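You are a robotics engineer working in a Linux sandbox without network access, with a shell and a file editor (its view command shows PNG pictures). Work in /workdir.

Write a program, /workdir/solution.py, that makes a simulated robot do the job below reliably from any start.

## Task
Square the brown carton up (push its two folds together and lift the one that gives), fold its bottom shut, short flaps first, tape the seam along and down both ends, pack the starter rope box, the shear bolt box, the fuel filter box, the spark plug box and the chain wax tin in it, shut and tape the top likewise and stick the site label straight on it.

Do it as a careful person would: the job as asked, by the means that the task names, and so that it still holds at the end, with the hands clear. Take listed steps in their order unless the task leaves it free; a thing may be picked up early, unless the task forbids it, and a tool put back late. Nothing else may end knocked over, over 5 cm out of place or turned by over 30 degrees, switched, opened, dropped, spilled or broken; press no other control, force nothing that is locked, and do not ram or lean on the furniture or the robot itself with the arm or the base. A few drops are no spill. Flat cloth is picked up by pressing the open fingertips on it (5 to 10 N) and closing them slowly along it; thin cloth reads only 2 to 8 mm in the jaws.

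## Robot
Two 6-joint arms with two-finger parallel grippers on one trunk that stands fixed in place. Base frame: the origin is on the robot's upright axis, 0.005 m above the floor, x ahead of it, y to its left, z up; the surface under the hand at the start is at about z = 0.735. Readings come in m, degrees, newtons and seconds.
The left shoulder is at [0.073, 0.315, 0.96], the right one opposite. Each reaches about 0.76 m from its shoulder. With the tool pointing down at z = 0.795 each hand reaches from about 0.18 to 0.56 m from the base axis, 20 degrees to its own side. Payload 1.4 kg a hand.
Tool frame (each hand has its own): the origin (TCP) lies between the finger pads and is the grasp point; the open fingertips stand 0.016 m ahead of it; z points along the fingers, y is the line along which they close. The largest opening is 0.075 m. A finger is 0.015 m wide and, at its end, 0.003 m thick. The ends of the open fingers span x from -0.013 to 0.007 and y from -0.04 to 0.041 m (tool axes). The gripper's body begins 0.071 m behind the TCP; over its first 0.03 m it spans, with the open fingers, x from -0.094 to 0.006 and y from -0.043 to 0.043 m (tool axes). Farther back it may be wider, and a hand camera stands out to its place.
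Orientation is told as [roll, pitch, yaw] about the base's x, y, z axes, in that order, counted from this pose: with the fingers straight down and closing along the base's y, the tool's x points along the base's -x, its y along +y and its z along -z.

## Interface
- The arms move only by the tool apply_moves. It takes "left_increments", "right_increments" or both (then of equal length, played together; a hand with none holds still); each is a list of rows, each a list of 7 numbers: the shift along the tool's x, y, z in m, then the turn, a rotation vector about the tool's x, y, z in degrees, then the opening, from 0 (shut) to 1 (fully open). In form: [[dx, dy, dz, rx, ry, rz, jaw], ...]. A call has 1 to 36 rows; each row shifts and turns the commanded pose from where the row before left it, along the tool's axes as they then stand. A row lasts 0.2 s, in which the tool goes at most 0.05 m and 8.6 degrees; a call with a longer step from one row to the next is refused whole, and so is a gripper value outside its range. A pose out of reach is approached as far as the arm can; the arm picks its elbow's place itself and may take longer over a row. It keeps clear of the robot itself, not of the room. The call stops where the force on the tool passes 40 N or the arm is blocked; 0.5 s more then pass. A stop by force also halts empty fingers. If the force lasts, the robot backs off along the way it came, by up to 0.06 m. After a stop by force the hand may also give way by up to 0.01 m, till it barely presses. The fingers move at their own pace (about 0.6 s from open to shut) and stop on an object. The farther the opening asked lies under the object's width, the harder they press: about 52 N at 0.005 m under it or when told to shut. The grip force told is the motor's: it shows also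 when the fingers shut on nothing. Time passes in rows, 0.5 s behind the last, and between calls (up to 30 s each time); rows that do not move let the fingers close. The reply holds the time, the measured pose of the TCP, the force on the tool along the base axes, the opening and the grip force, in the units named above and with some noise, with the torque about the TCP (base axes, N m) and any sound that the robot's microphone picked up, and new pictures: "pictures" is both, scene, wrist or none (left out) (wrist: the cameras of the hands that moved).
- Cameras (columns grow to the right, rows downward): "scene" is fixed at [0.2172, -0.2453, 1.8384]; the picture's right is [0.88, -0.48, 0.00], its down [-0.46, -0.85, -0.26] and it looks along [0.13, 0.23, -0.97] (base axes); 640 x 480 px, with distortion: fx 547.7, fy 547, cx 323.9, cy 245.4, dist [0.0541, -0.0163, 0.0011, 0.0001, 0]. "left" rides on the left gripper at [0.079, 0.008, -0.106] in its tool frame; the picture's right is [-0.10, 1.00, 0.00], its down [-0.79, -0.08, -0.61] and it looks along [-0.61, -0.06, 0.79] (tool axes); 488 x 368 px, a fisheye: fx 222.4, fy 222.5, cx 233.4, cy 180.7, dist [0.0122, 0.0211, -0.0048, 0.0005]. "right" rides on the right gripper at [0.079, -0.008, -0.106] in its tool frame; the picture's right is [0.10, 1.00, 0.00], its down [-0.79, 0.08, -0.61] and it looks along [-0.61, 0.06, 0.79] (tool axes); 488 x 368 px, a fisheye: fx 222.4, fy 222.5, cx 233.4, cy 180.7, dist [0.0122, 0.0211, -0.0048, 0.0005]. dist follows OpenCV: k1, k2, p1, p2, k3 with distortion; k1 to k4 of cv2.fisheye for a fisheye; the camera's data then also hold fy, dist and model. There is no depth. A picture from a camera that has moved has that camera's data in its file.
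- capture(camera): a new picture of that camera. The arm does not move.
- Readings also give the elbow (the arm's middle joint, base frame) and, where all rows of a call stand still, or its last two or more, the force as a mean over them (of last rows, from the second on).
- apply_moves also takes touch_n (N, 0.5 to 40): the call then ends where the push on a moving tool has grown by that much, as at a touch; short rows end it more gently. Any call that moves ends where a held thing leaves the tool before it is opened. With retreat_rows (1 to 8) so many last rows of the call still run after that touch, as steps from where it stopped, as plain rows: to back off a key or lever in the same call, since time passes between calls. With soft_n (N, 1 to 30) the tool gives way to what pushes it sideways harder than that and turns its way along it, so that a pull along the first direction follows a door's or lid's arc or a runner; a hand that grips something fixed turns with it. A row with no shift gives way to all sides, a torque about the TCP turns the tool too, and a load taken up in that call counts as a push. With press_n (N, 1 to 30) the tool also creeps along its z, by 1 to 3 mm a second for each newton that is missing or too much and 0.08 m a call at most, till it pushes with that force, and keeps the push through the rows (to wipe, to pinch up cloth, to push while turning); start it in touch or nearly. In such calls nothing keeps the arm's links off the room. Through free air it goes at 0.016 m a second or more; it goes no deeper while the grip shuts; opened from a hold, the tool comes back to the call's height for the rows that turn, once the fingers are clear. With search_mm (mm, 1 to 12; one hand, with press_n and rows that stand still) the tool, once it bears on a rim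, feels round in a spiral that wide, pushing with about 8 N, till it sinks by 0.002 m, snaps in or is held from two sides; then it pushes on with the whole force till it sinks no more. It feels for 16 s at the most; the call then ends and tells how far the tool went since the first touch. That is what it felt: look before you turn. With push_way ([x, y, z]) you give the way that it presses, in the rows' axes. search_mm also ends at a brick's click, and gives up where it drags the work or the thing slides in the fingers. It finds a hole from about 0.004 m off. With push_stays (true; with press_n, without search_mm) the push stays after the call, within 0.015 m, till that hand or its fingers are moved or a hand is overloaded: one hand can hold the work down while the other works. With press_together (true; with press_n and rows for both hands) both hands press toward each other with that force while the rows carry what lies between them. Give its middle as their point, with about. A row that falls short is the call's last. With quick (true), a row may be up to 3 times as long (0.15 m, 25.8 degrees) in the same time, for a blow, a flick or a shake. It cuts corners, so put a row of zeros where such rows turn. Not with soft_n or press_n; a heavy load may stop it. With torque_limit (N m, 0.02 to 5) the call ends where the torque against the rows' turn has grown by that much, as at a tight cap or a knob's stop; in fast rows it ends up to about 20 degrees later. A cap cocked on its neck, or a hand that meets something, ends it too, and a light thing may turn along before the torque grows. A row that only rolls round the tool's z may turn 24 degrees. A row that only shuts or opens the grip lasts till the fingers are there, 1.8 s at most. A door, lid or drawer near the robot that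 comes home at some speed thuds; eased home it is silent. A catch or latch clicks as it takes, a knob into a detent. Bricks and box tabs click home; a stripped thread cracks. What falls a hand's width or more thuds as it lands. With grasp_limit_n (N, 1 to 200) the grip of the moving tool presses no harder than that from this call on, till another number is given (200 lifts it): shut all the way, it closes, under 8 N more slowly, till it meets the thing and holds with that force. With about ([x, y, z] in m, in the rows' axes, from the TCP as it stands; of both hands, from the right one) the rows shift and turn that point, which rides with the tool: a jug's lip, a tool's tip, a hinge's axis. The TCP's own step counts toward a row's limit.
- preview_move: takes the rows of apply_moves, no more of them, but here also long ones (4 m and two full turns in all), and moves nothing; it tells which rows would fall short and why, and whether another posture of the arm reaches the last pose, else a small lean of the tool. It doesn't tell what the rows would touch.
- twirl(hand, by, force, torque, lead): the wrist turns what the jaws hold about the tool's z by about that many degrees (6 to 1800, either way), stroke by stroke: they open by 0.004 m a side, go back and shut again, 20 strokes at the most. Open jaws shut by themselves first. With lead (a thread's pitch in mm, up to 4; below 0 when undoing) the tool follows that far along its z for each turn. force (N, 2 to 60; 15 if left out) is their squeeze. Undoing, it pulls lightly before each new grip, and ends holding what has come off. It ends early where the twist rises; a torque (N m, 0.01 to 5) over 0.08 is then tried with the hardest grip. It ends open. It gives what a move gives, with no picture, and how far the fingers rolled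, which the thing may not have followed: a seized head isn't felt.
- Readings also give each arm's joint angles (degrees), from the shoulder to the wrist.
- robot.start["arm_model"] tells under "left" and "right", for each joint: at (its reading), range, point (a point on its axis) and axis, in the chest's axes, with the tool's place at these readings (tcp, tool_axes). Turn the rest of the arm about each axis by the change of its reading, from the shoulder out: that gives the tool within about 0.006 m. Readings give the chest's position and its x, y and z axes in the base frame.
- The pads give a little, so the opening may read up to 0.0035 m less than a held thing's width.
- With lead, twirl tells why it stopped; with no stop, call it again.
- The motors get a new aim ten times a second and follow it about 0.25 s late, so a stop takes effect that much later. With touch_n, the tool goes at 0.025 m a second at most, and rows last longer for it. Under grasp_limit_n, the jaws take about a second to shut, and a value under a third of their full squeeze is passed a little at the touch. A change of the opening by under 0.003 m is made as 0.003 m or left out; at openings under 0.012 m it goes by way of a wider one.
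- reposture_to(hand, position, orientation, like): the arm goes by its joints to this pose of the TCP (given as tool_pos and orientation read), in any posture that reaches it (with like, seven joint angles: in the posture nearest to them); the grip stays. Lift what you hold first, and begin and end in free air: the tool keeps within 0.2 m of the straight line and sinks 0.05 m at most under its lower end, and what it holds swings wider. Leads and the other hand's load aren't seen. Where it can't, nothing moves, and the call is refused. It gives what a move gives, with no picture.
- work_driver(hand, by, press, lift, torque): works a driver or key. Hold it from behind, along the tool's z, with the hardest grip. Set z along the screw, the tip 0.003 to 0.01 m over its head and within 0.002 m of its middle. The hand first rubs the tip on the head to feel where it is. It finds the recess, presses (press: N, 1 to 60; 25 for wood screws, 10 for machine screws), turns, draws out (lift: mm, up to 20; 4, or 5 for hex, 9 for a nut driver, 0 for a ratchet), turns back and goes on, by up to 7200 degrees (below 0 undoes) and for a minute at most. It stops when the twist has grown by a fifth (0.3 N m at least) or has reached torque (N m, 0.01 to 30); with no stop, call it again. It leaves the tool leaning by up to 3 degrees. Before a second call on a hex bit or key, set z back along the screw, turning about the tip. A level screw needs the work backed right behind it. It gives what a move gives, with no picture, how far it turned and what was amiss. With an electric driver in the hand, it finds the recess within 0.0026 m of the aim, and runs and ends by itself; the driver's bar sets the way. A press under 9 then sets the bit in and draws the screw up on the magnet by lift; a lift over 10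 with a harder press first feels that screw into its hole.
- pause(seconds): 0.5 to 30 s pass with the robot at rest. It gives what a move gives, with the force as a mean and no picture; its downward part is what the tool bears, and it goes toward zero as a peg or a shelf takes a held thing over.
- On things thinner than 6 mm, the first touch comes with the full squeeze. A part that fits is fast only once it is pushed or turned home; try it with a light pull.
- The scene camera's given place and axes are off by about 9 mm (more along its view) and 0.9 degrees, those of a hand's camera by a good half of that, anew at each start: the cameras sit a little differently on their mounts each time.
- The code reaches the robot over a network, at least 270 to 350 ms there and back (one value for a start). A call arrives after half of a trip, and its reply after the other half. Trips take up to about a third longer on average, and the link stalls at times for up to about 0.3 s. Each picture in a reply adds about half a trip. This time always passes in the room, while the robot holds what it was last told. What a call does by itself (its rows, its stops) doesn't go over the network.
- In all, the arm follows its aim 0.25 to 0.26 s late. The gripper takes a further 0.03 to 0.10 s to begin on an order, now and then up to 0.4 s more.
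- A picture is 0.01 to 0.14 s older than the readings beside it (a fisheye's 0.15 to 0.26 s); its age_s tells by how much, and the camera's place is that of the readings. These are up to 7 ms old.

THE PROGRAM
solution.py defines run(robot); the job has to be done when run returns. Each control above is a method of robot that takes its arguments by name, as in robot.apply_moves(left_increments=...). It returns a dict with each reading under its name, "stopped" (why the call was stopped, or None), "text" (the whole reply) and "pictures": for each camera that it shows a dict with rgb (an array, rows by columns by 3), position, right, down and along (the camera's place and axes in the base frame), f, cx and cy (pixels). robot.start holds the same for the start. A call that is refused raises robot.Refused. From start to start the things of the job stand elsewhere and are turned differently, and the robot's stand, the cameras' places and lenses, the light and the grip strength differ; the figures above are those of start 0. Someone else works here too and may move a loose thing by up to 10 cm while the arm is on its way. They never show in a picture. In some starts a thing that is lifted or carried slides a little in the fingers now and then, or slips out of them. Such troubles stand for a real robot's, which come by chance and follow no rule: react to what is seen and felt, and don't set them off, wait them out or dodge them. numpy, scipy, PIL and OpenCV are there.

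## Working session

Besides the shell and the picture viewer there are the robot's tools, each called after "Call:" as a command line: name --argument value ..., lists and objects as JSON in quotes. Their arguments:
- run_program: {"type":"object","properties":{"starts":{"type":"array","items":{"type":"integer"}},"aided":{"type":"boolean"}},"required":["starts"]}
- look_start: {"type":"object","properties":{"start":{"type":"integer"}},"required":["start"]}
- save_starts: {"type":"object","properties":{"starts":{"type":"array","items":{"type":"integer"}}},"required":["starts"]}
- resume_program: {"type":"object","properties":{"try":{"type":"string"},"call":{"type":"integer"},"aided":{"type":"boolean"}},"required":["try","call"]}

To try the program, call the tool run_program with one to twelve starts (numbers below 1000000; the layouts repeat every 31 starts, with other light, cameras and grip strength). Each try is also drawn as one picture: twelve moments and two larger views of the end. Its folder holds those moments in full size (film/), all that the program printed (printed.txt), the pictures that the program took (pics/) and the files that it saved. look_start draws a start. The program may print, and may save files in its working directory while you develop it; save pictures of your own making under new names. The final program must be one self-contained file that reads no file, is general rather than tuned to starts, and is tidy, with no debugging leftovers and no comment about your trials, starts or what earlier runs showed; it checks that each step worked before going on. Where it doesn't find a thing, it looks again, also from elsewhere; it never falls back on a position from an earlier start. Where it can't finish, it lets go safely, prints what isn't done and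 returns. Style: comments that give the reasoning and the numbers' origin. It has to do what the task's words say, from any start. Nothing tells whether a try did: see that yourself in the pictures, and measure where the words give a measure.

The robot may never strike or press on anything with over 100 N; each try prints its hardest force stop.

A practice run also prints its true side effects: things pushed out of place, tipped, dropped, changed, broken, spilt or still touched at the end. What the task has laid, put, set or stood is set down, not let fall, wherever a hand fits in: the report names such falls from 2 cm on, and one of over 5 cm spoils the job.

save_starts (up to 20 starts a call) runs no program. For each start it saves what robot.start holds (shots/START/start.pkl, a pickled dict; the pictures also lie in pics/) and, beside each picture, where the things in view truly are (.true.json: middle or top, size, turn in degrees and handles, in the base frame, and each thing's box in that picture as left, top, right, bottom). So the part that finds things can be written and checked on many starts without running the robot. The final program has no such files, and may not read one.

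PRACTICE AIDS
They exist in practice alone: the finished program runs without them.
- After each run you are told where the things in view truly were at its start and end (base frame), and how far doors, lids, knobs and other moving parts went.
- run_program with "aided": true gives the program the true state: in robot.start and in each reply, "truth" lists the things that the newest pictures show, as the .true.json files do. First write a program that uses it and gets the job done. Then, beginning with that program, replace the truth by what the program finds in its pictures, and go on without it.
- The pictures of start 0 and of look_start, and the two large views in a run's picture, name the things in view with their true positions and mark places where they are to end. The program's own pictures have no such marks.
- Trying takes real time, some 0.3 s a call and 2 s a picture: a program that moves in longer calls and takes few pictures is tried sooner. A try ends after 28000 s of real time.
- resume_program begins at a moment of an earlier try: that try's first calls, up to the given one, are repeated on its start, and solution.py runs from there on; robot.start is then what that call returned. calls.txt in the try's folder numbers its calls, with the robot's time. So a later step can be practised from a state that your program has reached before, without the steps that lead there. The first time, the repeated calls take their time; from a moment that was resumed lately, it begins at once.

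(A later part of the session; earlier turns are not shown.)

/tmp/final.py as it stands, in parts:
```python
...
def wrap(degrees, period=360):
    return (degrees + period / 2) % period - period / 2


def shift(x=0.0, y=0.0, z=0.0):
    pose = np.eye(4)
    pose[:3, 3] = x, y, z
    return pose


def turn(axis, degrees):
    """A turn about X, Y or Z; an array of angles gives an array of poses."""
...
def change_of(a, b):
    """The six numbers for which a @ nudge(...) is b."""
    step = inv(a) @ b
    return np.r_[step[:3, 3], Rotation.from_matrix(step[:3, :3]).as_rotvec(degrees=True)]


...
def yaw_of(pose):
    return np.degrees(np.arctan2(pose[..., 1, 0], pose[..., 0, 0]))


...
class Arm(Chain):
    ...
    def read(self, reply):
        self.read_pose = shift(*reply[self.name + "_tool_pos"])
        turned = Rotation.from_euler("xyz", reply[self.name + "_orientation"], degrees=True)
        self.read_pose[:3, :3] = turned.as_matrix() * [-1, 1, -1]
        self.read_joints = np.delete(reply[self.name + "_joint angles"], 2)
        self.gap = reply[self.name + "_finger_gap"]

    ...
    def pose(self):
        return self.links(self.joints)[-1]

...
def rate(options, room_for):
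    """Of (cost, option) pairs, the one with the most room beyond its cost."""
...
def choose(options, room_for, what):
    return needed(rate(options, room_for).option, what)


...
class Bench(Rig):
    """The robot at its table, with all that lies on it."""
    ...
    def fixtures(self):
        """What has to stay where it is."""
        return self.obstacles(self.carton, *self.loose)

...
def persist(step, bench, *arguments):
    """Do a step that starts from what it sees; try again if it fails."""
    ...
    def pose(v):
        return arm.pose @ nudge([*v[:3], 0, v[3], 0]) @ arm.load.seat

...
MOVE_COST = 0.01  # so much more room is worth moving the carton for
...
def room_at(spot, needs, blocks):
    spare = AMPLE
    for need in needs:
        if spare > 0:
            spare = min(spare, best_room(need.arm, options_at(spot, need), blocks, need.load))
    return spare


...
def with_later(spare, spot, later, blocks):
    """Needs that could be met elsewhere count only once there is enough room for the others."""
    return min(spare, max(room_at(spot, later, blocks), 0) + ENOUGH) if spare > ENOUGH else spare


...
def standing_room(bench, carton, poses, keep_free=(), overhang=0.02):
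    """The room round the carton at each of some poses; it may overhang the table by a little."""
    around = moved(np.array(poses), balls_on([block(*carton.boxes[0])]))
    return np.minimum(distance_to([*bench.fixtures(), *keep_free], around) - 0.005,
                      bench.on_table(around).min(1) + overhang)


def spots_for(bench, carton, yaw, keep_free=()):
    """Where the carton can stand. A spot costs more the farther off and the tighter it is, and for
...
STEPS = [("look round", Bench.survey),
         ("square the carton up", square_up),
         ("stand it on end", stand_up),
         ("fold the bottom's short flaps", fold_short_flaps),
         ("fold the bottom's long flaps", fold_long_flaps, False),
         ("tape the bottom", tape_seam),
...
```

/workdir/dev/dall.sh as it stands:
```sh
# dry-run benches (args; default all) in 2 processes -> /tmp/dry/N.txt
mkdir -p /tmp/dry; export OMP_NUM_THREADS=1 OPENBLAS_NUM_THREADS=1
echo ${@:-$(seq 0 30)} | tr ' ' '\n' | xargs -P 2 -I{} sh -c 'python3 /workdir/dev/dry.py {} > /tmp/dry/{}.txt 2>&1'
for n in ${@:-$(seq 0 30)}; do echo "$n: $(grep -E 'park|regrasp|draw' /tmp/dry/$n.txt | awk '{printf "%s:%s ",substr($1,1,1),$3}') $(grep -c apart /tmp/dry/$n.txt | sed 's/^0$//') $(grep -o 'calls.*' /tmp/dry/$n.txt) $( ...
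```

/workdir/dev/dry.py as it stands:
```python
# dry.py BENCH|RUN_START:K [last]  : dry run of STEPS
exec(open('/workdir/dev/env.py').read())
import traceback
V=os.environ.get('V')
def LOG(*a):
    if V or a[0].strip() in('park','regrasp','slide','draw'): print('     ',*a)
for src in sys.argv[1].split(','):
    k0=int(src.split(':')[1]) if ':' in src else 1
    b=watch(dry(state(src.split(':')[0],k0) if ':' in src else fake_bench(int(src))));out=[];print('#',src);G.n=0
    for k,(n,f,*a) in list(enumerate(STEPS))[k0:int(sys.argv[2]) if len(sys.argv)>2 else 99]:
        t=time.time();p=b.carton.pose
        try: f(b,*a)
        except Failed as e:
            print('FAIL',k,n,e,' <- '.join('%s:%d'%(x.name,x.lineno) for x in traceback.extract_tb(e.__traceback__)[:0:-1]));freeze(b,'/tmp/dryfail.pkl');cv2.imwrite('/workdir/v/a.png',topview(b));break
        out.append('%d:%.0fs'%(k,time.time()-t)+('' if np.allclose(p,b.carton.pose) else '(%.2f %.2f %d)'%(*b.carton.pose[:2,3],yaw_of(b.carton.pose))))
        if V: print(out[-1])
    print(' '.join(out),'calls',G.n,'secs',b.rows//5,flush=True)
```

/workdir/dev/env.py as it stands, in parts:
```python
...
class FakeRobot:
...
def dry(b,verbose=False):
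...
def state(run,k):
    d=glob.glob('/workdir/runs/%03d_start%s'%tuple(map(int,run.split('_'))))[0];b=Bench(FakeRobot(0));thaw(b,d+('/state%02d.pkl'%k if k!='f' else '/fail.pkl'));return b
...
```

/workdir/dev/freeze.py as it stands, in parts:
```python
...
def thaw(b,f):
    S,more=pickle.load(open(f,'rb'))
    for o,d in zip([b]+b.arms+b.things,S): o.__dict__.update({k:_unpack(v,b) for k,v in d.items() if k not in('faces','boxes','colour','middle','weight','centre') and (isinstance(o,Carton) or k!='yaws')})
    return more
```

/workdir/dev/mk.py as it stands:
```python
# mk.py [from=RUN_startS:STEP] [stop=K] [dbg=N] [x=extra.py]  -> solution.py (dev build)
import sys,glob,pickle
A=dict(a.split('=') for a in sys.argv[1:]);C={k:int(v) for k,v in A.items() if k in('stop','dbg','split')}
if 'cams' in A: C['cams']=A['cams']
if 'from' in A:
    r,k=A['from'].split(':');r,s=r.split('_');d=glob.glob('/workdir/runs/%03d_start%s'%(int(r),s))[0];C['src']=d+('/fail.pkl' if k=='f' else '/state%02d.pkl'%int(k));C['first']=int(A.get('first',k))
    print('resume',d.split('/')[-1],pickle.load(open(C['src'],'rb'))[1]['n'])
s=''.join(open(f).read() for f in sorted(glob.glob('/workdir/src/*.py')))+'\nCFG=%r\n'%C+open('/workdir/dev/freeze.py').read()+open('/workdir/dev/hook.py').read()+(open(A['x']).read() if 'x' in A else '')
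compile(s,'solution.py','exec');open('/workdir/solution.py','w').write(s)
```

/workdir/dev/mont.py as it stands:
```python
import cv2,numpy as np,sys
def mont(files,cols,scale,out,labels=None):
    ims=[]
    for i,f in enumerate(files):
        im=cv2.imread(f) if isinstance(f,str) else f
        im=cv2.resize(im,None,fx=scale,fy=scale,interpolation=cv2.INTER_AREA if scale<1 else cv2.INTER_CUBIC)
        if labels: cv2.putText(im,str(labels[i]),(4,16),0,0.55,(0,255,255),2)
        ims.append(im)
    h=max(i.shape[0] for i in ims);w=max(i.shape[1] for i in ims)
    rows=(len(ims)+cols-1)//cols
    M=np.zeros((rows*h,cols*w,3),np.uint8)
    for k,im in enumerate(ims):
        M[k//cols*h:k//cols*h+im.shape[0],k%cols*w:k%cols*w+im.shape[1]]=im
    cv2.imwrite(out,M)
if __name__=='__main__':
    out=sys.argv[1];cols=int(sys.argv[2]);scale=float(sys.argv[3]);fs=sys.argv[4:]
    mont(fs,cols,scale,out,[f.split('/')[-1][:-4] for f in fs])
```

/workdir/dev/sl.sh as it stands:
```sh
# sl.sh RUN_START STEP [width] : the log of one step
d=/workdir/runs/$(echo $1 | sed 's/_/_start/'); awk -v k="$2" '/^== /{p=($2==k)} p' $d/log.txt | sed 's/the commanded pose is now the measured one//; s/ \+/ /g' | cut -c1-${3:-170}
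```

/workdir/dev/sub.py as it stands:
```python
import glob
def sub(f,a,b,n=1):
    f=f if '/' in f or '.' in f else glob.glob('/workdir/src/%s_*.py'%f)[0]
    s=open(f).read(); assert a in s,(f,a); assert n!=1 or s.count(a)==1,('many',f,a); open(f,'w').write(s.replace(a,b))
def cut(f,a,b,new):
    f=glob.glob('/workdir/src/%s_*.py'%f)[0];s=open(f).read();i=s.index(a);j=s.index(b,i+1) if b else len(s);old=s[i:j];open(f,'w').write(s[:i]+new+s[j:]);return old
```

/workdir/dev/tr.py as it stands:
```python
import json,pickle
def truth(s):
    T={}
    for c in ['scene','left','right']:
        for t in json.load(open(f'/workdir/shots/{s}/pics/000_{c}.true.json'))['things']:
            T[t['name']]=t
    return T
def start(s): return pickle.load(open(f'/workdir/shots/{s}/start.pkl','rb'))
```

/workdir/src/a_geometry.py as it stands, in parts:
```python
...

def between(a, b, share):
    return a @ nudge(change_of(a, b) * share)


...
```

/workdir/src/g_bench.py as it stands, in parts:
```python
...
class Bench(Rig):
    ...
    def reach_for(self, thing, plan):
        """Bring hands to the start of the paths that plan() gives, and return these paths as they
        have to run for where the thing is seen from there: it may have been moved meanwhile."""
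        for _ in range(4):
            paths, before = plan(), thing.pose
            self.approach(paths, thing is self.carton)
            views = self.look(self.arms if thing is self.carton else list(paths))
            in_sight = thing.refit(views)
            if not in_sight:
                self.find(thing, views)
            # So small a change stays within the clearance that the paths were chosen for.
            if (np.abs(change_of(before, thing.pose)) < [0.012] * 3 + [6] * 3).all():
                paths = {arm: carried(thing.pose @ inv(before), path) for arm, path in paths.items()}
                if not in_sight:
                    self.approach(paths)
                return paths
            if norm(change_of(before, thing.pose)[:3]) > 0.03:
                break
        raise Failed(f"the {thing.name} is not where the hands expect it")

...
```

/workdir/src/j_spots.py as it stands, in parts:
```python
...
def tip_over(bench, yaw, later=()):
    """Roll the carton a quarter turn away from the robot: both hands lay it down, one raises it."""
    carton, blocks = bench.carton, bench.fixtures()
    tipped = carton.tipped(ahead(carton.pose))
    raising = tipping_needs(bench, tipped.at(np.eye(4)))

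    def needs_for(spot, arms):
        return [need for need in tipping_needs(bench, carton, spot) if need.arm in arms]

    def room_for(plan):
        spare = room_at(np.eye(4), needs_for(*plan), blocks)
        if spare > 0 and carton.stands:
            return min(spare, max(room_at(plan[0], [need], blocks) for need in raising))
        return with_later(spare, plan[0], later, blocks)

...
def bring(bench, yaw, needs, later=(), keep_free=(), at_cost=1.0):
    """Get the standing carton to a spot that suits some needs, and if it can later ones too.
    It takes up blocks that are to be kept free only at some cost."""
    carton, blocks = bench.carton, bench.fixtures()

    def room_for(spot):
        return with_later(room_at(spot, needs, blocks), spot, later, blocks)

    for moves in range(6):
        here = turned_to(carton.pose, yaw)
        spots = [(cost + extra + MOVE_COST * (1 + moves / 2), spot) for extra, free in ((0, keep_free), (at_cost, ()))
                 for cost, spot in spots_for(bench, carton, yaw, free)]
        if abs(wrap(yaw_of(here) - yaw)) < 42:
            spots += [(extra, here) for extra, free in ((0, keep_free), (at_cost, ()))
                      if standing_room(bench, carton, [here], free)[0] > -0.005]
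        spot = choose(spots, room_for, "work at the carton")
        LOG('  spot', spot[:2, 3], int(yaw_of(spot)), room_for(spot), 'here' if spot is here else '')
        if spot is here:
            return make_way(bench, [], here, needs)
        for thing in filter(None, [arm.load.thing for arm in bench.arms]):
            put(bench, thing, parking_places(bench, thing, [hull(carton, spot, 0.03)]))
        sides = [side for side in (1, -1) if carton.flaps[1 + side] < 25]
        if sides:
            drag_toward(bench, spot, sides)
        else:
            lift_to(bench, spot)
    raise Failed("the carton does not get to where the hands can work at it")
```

View /workdir/v/a.png

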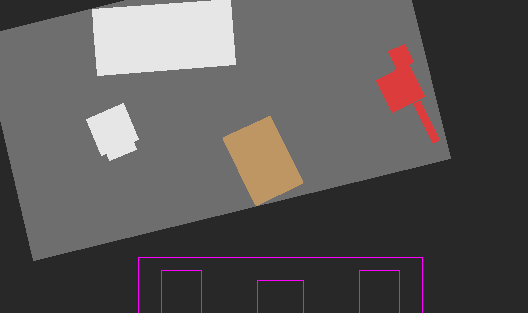

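```bash
cd /workdir && cat > /tmp/e.py <<'E'
exec(open('/workdir/dev/sub.py').read())
sub('a','''def between(a, b, share):''','''def about_the_same(a, b):
    """Whether two poses differ by no more than the clearance that paths are chosen for."""
    return (np.abs(change_of(a, b)) < [0.012] * 3 + [6] * 3).all()


def between(a, b, share):''')
sub('g','''            # So small a change stays within the clearance that the paths were chosen for.
            if (np.abs(change_of(before, thing.pose)) < [0.012] * 3 + [6] * 3).all():
''','''            if about_the_same(before, thing.pose):
''')
sub('j','''        spots = [(cost + extra + MOVE_COST * (1 + moves / 2), spot) for extra, free in ((0, keep_free), (at_cost, ()))
                 for cost, spot in spots_for(bench, carton, yaw, free)]
        if abs(wrap(yaw_of(here) - yaw)) < 42:
            spots += [(extra, here) for extra, free in ((0, keep_free), (at_cost, ()))
                      if standing_room(bench, carton, [here], free)[0] > -0.005]
''','''        # A spot that the carton has all but reached, and that still will not do, is too tight.
        spots = [(cost + extra + MOVE_COST * (1 + moves / 2 + moves * about_the_same(here, spot)), spot)
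                 for extra, free in terms for cost, spot in spots_for(bench, carton, yaw, free)]
        if abs(wrap(yaw_of(here) - yaw)) < 42:
            spots += [(extra, here) for extra, free in terms if standing_room(bench, carton, [here], free)[0] > -0.005]
''')
sub('j','''    carton, blocks = bench.carton, bench.fixtures()

    def room_for(spot):
        return with_later''','''    carton, blocks = bench.carton, bench.fixtures()
    terms = (0, keep_free), (at_cost, ())

    def room_for(spot):
        return with_later''')
E
python3 /tmp/e.py; grep -n "FAILED\|^== \(5\|15\|6\|16\)" runs/151_start162/log.txt runs/151_start172/log.txt | cut -c1-150
```

```text
runs/151_start162/log.txt:20:  FAILED #54 a move ended early (stopped in row 21 (right hand): the held thing left the tool; the commanded pose is now 
runs/151_start162/log.txt:57:== 5 tape the bottom #110 t=379 cpu=46
runs/151_start162/log.txt:76:  FAILED #137 the tape has not run from end to end in one piece
runs/151_start162/log.txt:96:== 6 lay the tape gun down #163 t=544 cpu=50
runs/151_start162/log.txt:185:== 15 tape the top #302 t=1015 cpu=87
runs/151_start162/log.txt:208:== 16 put the tape gun back #334 t=1118 cpu=90
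runs/151_start172/log.txt:58:== 5 tape the bottom #111 t=402 cpu=66
runs/151_start172/log.txt:62:  FAILED #119 a move ended early (stopped in row 6 (right hand): the held thing left the tool; the commanded pose is now 
runs/151_start172/log.txt:73:  FAILED #136 the tape has not caught on the carton
runs/151_start172/log.txt:75:  FAILED #140 there is no room to run the tape gun
runs/151_start172/log.txt:80:  FAILED #147 there is no room to run the tape gun
runs/151_start172/log.txt:108:== 6 lay the tape gun down #187 t=603 cpu=76
runs/151_start172/log.txt:196:== 15 tape the top #325 t=1074 cpu=115
runs/151_start172/log.txt:219:== 16 put the tape gun back #357 t=1172 cpu=117
```

```bash
cd /workdir && sh dev/sl.sh 151_162 2 150; sh dev/sl.sh 151_162 5 130; sh dev/sl.sh 151_172 5 130
```

```text
== 2 stand it on end #57 t=171 cpu=26
 tip [ 0.38 -0.05] -96 ['left'] 0.015
 fit #60 carton [ 0.442 -0.099] [-99 86 2 0 1 2] m0.94 1313 d[1 1 0] lw=87 brown=[0.448, -0.092] -99
 > astride #61 t=193 |l e[-2 0 0] 1d F[-2 2 0] g46 |r e[-1 0 0] 0d F[ 1 1 -2] g70 lw=87 brown=[0.448, -0.092] -99
 > pinched #63 t=198 |l e[ 1 -4 8] 2d F[0 1 2] g7 |r e[-1 0 0] 0d F[ 0 1 -2] g70 bbf=-6 lw=86 brown=[0.45, -0.092] -100
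 became 0.9172 0.5121
 fit #67 carton [ 0.384 -0.048] [-96 85 1 0 -1 0] m0.93 1229 d[0 0 0] lw=85 brown=[0.312, -0.031] -96
== 5 tape the bottom #110 t=379 cpu=46
 fit #112 tape gun [ 0.439 -0.381] [-2] m0.68 552 d[3 1 1] 
 take tape gun |r e[-3 1 -1] 0d F[0 0 3] g21
 fit #118 carton [ 0.415 -0.074] [-168 88 52 99 54 98] m0.80 1065 d[0 0 0] bbf=52 fbf=52 lbf=97 lw=87 rbf=97 brown=[0.406, 0.004] 
 gauge #119 tape gun [0.059 1.162 1.381] 0.7802 171.7 False
 shut (15, 48, 11) |l e[-7 -9 3] 2d F[ 0 -1 21] g34 bbf=90 fbf=90 lbf=97 rbf=97 brown=[0.403, 0.002] -171
 start 1 False |r e[9 2 2] 2d F[ 7 1 -2] g21 97 brown=[0.403, 0.002] -171
 far_wall 1 False |r e[-3 1 -3] 1d F[ 5 0 -2] g21 97 brown=[0.403, 0.002] -171
 onto_top 1 False |r e[-5 0 -3] 1d F[2 0 3] g21 97 brown=[0.403, 0.002] -171
 first_part 0 False |r e[2 2 0] 1d F[-6 1 -6] g21 97 brown=[0.403, 0.002] -171
 along 4 False |r e[ 3 -1 1] 1d F[2 1 6] g21 97 brown=[0.403, 0.002] -171
 to_edge 0 False |r e[0 1 2] 1d F[-1 1 -5] g21 97 brown=[0.403, 0.002] -171
 round_edge 0 False |r e[-4 -1 -2] 1d F[-2 -1 -2] g21 97 brown=[0.403, 0.002] -171
 near_wall 1 True |r e[-2 3 2] 1d F[-5 0 -1] g21 97 brown=[0.403, 0.002] -171
 tab_end 0 False |r e[-1 4 3] 1d F[-5 -3 -1] g21 97 brown=[0.403, 0.002] -171
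 cut 0 True |r e[-6 16 16] 4d F[-10 -1 -2] g21 97 brown=[0.403, 0.002] -171
 away 0 False |r e[-4 1 0] 0d F[-2 2 -7] g21 97 brown=[0.403, 0.002] -171
 fit #137 carton [ 0.412 -0.079] [-170 91 90 90 90 90] m0.67 763 d[-3 -5 -2] bbf=90 fbf=90 lbf=97 lw=92 rbf=97 brown=[0.403, 0.001
 seam [57 64 65 70 73 82 84 81 4 1 7]
 FAILED #137 the tape has not run from end to end in one piece
 fit #141 carton [ 0.416 -0.076] [-171 91 90 90 90 90] m0.83 947 d[ 5 3 -1] bbf=90 fbf=90 lbf=97 lw=92 rbf=97 brown=[0.403, 0.001]
 gauge #142 tape gun [-0.215 -1.04 -0.109] 0.7625 159.8 False
 shut (15, 48, 11) |l e[-15 -1 -2] 3d F[-2 0 24] g35 bbf=90 fbf=90 lbf=97 rbf=97 brown=[0.406, -0.004] -171
 start 1 False |r e[3 0 0] 1d F[ 7 1 -2] g21 7 brown=[0.406, -0.004] -171
 far_wall 1 False |r e[-2 0 -4] 1d F[ 4 0 -3] g21 7 brown=[0.406, -0.004] -171
 onto_top 1 False |r e[-5 0 -3] 1d F[ 4 -1 4] g21 7 brown=[0.406, -0.004] -171
 first_part 0 False |r e[-1 1 0] 0d F[-4 0 -7] g21 7 brown=[0.406, -0.004] -171
 along 5 False |r e[ 2 -2 0] 1d F[1 0 6] g21 7 brown=[0.406, -0.002] -171
 to_edge 1 False |r e[-2 1 2] 1d F[-2 1 -8] g21 7 brown=[0.406, -0.002] -171
 round_edge 1 False |r e[-3 -2 -2] 1d F[-1 0 -2] g21 7 brown=[0.406, -0.002] -171
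 near_wall 1 False |r e[-2 2 2] 1d F[-5 -1 -1] g21 7 brown=[0.406, -0.002] -171
 cut 0 True |r e[-4 7 5] 2d F[-8 -1 -4] g21 7 brown=[0.406, -0.002] -171
 away 0 False |r e[-6 1 0] 0d F[ 1 -2 -5] g21 7 brown=[0.406, -0.002] -171
 fit #159 carton [ 0.415 -0.082] [-170 91 90 90 90 90] m0.58 762 d[-2 -5 0] bbf=90 fbf=90 lbf=97 lw=92 rbf=97 brown=[0.406, -0.002
 seam [54 65 68 70 73 80 83 81 83 86 91]
 fit #161 carton [ 0.422 -0.073] [10 91 90 90 90 90] m0.92 324 d[7 9 0] bbf=90 fbf=90 lbf=97 lw=92 rbf=97 brown=[0.406, -0.002] -1
 tab #161 [74 76]
 fit #163 carton [ 0.418 -0.078] [ 9 91 90 90 90 90] m0.99 516 d[4 4 0] bbf=90 fbf=90 rbf=97 brown=[0.406, -0.002] -171
 tab #163 [58 52]
== 5 tape the bottom #111 t=402 cpu=66
 fit #113 tape gun [ 0.626 -0.333] [31] m0.74 620 d[1 2 0] 
 take tape gun |r e[-1 1 -1] 0d F[2 0 2] g21
 !! #117 {'stopped': 'stopped in row 6 (right hand): the held thing left the tool; '} |l e[1 0 1] 0d F[ 0 1 -2] g75 |r e[22 0 80] 
 FAILED #119 a move ended early (stopped in row 6 (right hand): the held thing left the tool; )
 fit #122 tape gun [ 0.626 -0.351] [31] m0.79 497 d[-20 -19 -1] 
 fit #124 tape gun [ 0.627 -0.349] [31] m0.73 622 d[1 1 1] 
 take tape gun |r e[-1 0 -1] 0d F[0 1 2] g21
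 fit #130 carton [ 0.416 -0.069] [-168 87 54 95 53 97] m0.85 1251 d[ 0 2 -1] bbf=52 fbf=52 lbf=97 lw=87 rbf=94 brown=[0.41, 0.007]
 gauge #131 tape gun [-0.709 -0.487 -0.934] 0.7385 287 False
 shut (15, 48, 11) |l e[-3 -5 3] 1d F[ 1 0 21] g34 bbf=90 fbf=90 lbf=97 rbf=95 brown=[0.407, 0.003] -170
 start 0 False |r e[ 0 -1 -2] 1d F[ 1 2 -5] g21 95 brown=[0.407, 0.003] -170
 far_wall 0 False |r e[ 2 0 -4] 0d F[ 5 2 -3] g21 95 brown=[0.407, 0.003] -170
 onto_top 0 False |r e[-2 0 -2] 1d F[2 0 4] g21 97 brown=[0.407, 0.003] -170
 first_part 0 False |r e[6 2 4] 2d F[-6 1 -8] g21 00 brown=[0.407, 0.003] -170
 FAILED #136 the tape has not caught on the carton
 fit #140 carton [ 0.393 -0.052] [-173 87 55 95 55 97] m0.78 924 d[-24 17 -5] bbf=53 fbf=53 lbf=97 lw=88 rbf=94 brown=[0.391, 0.02
 FAILED #140 there is no room to run the tape gun
 became 0.6125
 fit #144 carton [ 0.393 -0.054] [-172 88 53 95 55 97] m0.60 748 d[0 0 0] bbf=53 fbf=53 lbf=97 lw=88 rbf=94 brown=[0.391, 0.025] -
 fit #146 carton [ 0.392 -0.052] [-173 88 54 95 55 96] m0.86 1148 d[ 0 1 -1] bbf=53 fbf=53 lbf=97 lw=88 rbf=94 brown=[0.391, 0.025
 gauge #147 tape gun [ 4.801 -0.127 6.956] 0.807 399.3 True
 FAILED #147 there is no room to run the tape gun
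 spot [ 0.4 -0.05] 18 0.015 
 down |r e[-2 1 1] 0d F[ 4 1 -4] g21
 fit #153 tape gun [ 0.669 -0.304] [-33] m0.69 431 d[ 6 -3 2] 
 fit #155 carton [ 0.392 -0.052] [-173 88 55 95 55 96] m0.87 650 d[-1 1 0] bbf=53 fbf=53 lbf=97 lw=88 rbf=94 brown=[0.391, 0.025] 
 fit #157 carton [ 0.401 -0.048] [-165 88 55 95 54 96] m0.92 706 d[ 1 2 -3] bbf=53 fbf=53 lbf=97 lw=87 rbf=94 brown=[0.39, 0.027] 
 spot [ 0.401 -0.048] 14 0.015 here
 fit #159 tape gun [ 0.665 -0.304] [-33] m0.70 570 d[-4 0 0] 
 take tape gun |r e[-1 1 0] 0d F[1 1 1] g21
 fit #165 carton [ 0.399 -0.049] [-165 88 54 95 55 95] m0.85 1134 d[-2 0 0] bbf=53 fbf=53 lbf=97 lw=87 rbf=94 brown=[0.39, 0.027] 
 gauge #166 tape gun [1.695 3.603 2.356] 0.7469 297.8 True
 shut (15, 48, 11) |l e[-3 -4 2] 1d F[-1 -1 22] g35 bbf=90 fbf=90 lbf=97 rbf=95 brown=[0.386, 0.024] -167
 start 1 False |r e[5 1 1] 1d F[ 8 1 -2] g21 95 brown=[0.386, 0.024] -167
 far_wall 1 False |r e[-1 0 -4] 1d F[-1 1 -5] g21 95 brown=[0.386, 0.024] -167
 onto_top 1 False |r e[-2 2 -1] 1d F[ 2 -1 3] g21 95 brown=[0.386, 0.024] -167
 first_part 0 False |r e[2 3 0] 1d F[-5 0 -6] g21 96 brown=[0.386, 0.024] -167
 along 5 False |r e[ 3 -2 -1] 1d F[2 0 6] g21 96 brown=[0.386, 0.024] -167
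 to_edge 1 False |r e[2 0 2] 1d F[ 0 -1 -5] g21 96 brown=[0.386, 0.023] -167
 round_edge 1 False |r e[-5 -1 -4] 1d F[-2 -1 -2] g21 96 brown=[0.386, 0.023] -167
 near_wall 1 False |r e[-2 2 0] 1d F[-4 -1 -1] g21 96 brown=[0.386, 0.023] -167
 cut 0 True |r e[-3 7 4] 2d F[-9 -2 -4] g21 96 brown=[0.386, 0.023] -167
 away 0 False |r e[-4 2 0] 0d F[ 1 0 -5] g21 96 brown=[0.386, 0.023] -167
 fit #183 carton [ 0.397 -0.053] [-166 90 90 90 90 90] m0.74 661 d[-2 -5 -2] bbf=90 fbf=90 lbf=97 lw=91 rbf=96 brown=[0.386, 0.023
 seam [83 83 90 89 88 90 92 93 98 97 96]
 fit #185 carton [ 0.398 -0.052] [18 90 90 90 90 90] m0.82 329 d[1 1 4] bbf=90 fbf=90 lbf=97 lw=91 brown=[0.386, 0.023] -167
 tab #185 [74 76]
 fit #187 carton [ 0.399 -0.052] [13 91 90 90 90 90] m0.99 588 d[2 1 0] bbf=90 fbf=90 lbf=97 rbf=96 brown=[0.386, 0.023] -167
 tab #187 [81 77]
```

```bash
cd /workdir && cat > /tmp/t5.py <<'E'
exec(open('/workdir/dev/env.py').read())
def LOG(*a): print(*a,round(time.time()-t0))
b=dry(state('151_169',14));d=drag_toward;t0=time.time()
def drag_toward(b,g,s): d(b,g,s);b.carton.pose=shift(.003,.003)@b.carton.pose@turn(Z,2)
for n,f,*a in STEPS[14:]: print(n);f(b,*a)
E
python3 /tmp/t5.py | grep -v "False\|True\|peel"; python3 dev/mk.py dbg=0
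```

```text
fold the top's long flaps
  spot [0.46 0.05] 24 0.003423077583581069  2
  spot [0.46 0.05] 18 0.000935801318529661  5
  spot [0.463 0.053] 19 0.0022478535438990336 here 6
  folded   6
  stands -1 7
  folded   7
  stands -1 7
tape the top
  take tape gun  7
   shut (18, 48, 14)   8
  seam [72 72] 8
  tab #45 [72 72] 8
  tab #46 [72 72] 9
put the tape gun back
  down  9
lay the label on
  spot [0.463 0.053] 19 0.015 here 10
  label grip [2] 0.015 11
press it down
  label (array([0., 0., 0., 0.]), 1, 999) None  12
  label (array([0., 0., 0., 0.]), 1, 999) None  13
take the hands away
```

```bash
cd /workdir && cat > /tmp/e.py <<'E'
exec(open('/workdir/dev/sub.py').read())
sub('j','''    def room_for(spot):
        return with_later(room_at(spot, needs, blocks), spot, later, blocks)
''','''    def room_for(spot, least=0.0):
        spare = room_at(spot, needs, blocks)
        return with_later(spare, spot, later, blocks) if spare > least else 0.0
''')
sub('j','''        spot = choose(spots, room_for, "work at the carton")
''','''        # At first it is worth any cost to have room for the 5 mm by which a spot may be missed.
        spot = rate(spots, lambda spot: room_for(spot, 0.005 / (1 + moves))).option
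        if spot is None:
            spot = choose(spots, room_for, "work at the carton")
''')
E
python3 /tmp/e.py; python3 /tmp/t5.py | grep -v "False\|True\|peel"| grep "spot\|^[a-z]"; sh dev/dall.sh
```

```text
fold the top's long flaps
  spot [ 0.5   -0.075] 12 0.015  3
  spot [ 0.503 -0.072] 14 0.010500335837889774 here 4
tape the top
put the tape gun back
  spot [0.46  0.075] 0 0.015  8
  spot [0.46  0.075] 0 0.015 here 10
lay the label on
  spot [0.46  0.075] 0 0.015 here 11
press it down
take the hands away
Still running in the background as job /tmp/bash_jobs.1000/6253c58e19b3 (pid 31399).
```

```bash
cd /workdir; J=/tmp/bash_jobs.1000/6253c58e19b3; for i in $(seq 55); do [ -f $J/rc ] && break; sleep 10; done; cat $J/rc; tail -n 32 $J/stdout; ls /tmp/dry -t | head -3
```

```text
0
take the hands away
0: p:rope p:gun   calls 243 secs 876  
1: p:rope d:filter   calls 131 secs 466  FAIL 10 pack the fuel filter box there is no room to reach the fuel filter box needed:46 <- <lambda>:185 <- reach_for:264 <- get_at:184 <- take_for:200 <- pack:61 <- <lam
2: p:filter p:gun   calls 255 secs 907  
3: p:gun p:filter   calls 247 secs 903  
4: p:gun   calls 237 secs 882  
5: p:plug p:gun r:rope   calls 261 secs 920 7:20s  
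6: p:filter p:plug   calls 243 secs 889 2:20s  
7: p:filter   calls 236 secs 865  
8: p:gun p:plug   calls 244 secs 884  
9: p:gun p:plug p:bolt p:plug d:rope r:rope   calls 268 secs 925 2:22s  
10: p:filter p:gun r:gun   calls 252 secs 899  
11: p:filter p:plug   calls 241 secs 862  
12: p:filter   calls 237 secs 871  
13: p:plug p:rope p:plug d:bolt r:filter   calls 270 secs 937 2:22s  
14: p:plug p:gun p:gun r:filter   calls 291 secs 987  
15: p:filter p:plug   calls 245 secs 885  
16: p:filter p:gun   calls 255 secs 917  
17: p:filter p:gun   calls 243 secs 887  
18: p:gun p:filter   calls 255 secs 891  
19: p:filter p:gun   calls 243 secs 890  
20: p:filter   calls 238 secs 870  
21: p:plug r:bolt   calls 245 secs 883  
22: p:filter p:gun   calls 245 secs 888  
23: p:plug p:gun   calls 249 secs 902  
24: p:filter p:plug   calls 257 secs 916  
25: p:gun   calls 235 secs 859  
26: p:plug p:gun   calls 243 secs 882  
27: p:gun p:plug   calls 263 secs 916 2:44s  
28: p:filter p:gun   calls 247 secs 905 2:24s  
29: p:filter   calls 239 secs 877 2:29s  
30: p:filter   calls 236 secs 876  
30.txt
29.txt
28.txt
```

```bash
cd /workdir && V=1 python3 dev/dry.py 1 11 | grep -v "folded\|stands\|False\|True\|seam\|tab #" | tail -32 | cut -c1-160; for s in 1 32 63 94 125 156; do for d in runs/1[3-5]*_start$s; do echo $d $(grep -c "draw" $d/log.txt) $(grep "FAILED" $d/log.txt | cut -c1-70) $(tail -1 $d/log.txt | cut -c1-30); done; done 2>/dev/null
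```

```text
        spot [ 0.44  -0.025] -96 0.015 here
3:3s
        spot [ 0.46  -0.075] 12 0.012659663172629416 
        spot [ 0.46  -0.075] 12 0.012672895787563008 here
4:5s(0.46 -0.08 -167)
        take tape gun 
         shut (18, 48, 14)  
5:2s
        down 
6:1s
        spot [ 0.46  -0.075] 12 0.015 here
        tip [ 0.46  -0.025] 12 ['left', 'right'] 0.015
        became 1 1
        tip [0.46 0.  ] -12 ['right'] 0.015
        became 1 1
7:9s(0.46 0.00 168)
        spot [0.44 0.  ] -90 0.008 
        spot [0.44 0.  ] -89 0.008 here
        take starter rope box 
        down 
       -1
8:7s(0.44 0.00 90)
        spot [0.44 0.  ] -89 0.008 here
        take shear bolt box 
        down 
       -1
9:4s
        spot [0.42 0.05] -90 0.008 
        spot [0.42 0.05] -90 0.008 here
        draw fuel filter box
FAIL 10 pack the fuel filter box there is no room to reach the fuel filter box needed:46 <- <lambda>:185 <- reach_for:264 <- get_at:184 <- take_for:200 <- pack:
1:7s(0.48 -0.02 -84) 2:6s(0.44 -0.02 -96) 3:3s 4:5s(0.46 -0.08 -167) 5:2s 6:1s 7:9s(0.46 0.00 168) 8:7s(0.44 0.00 90) 9:4s calls 131 secs 466
runs/1[3-5]*_start1
runs/130_start32 1 == END #358 t=1204
runs/137_start63 1 FAILED #159 a move ended early (stopped in row 5 (left hand): the he FAILED #255 a move ended early (stopped in row 5 (right hand): the h == END #381 t=1252
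runs/1[3-5]*_start94
runs/145_start125 1 == END #356 t=1202
runs/149_start156 2 FAILED #201 a move ended early (stopped in row 5 (left hand): the he == END #378 t=1353
```

View /workdir/v/a.png

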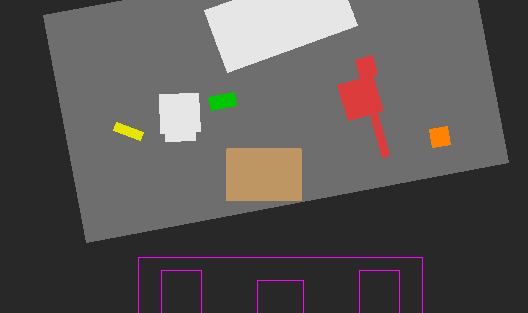

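```bash
cd /workdir && cat > /tmp/t6.py <<'E'
exec(open('/workdir/dev/env.py').read())
def LOG(*a): print(*a)
b=Bench(FakeRobot(0));thaw(b,'/tmp/dryfail.pkl');b=dry(b)
for n,f,*a in STEPS[10:13]: print(n);persist(f,b,*a)
E
python3 /tmp/t6.py | cut -c1-120; python3 dev/mk.py dbg=0
```

```text
pack the fuel filter box
  spot [0.36 0.3 ] -90 0.008 
  spot [0.36 0.3 ] -89 0.008 here
  draw fuel filter box
  take fuel filter box 
  down 
 -1
pack the spark plug box
  spot [0.36 0.3 ] -89 0.008 here
  take spark plug box 
  down 
 -1
pack the chain wax tin
  spot [ 0.42 -0.05] -84 0.015 
  spot [ 0.42 -0.05] -83 0.015 here
  take chain wax tin 
  down 
 -1
```

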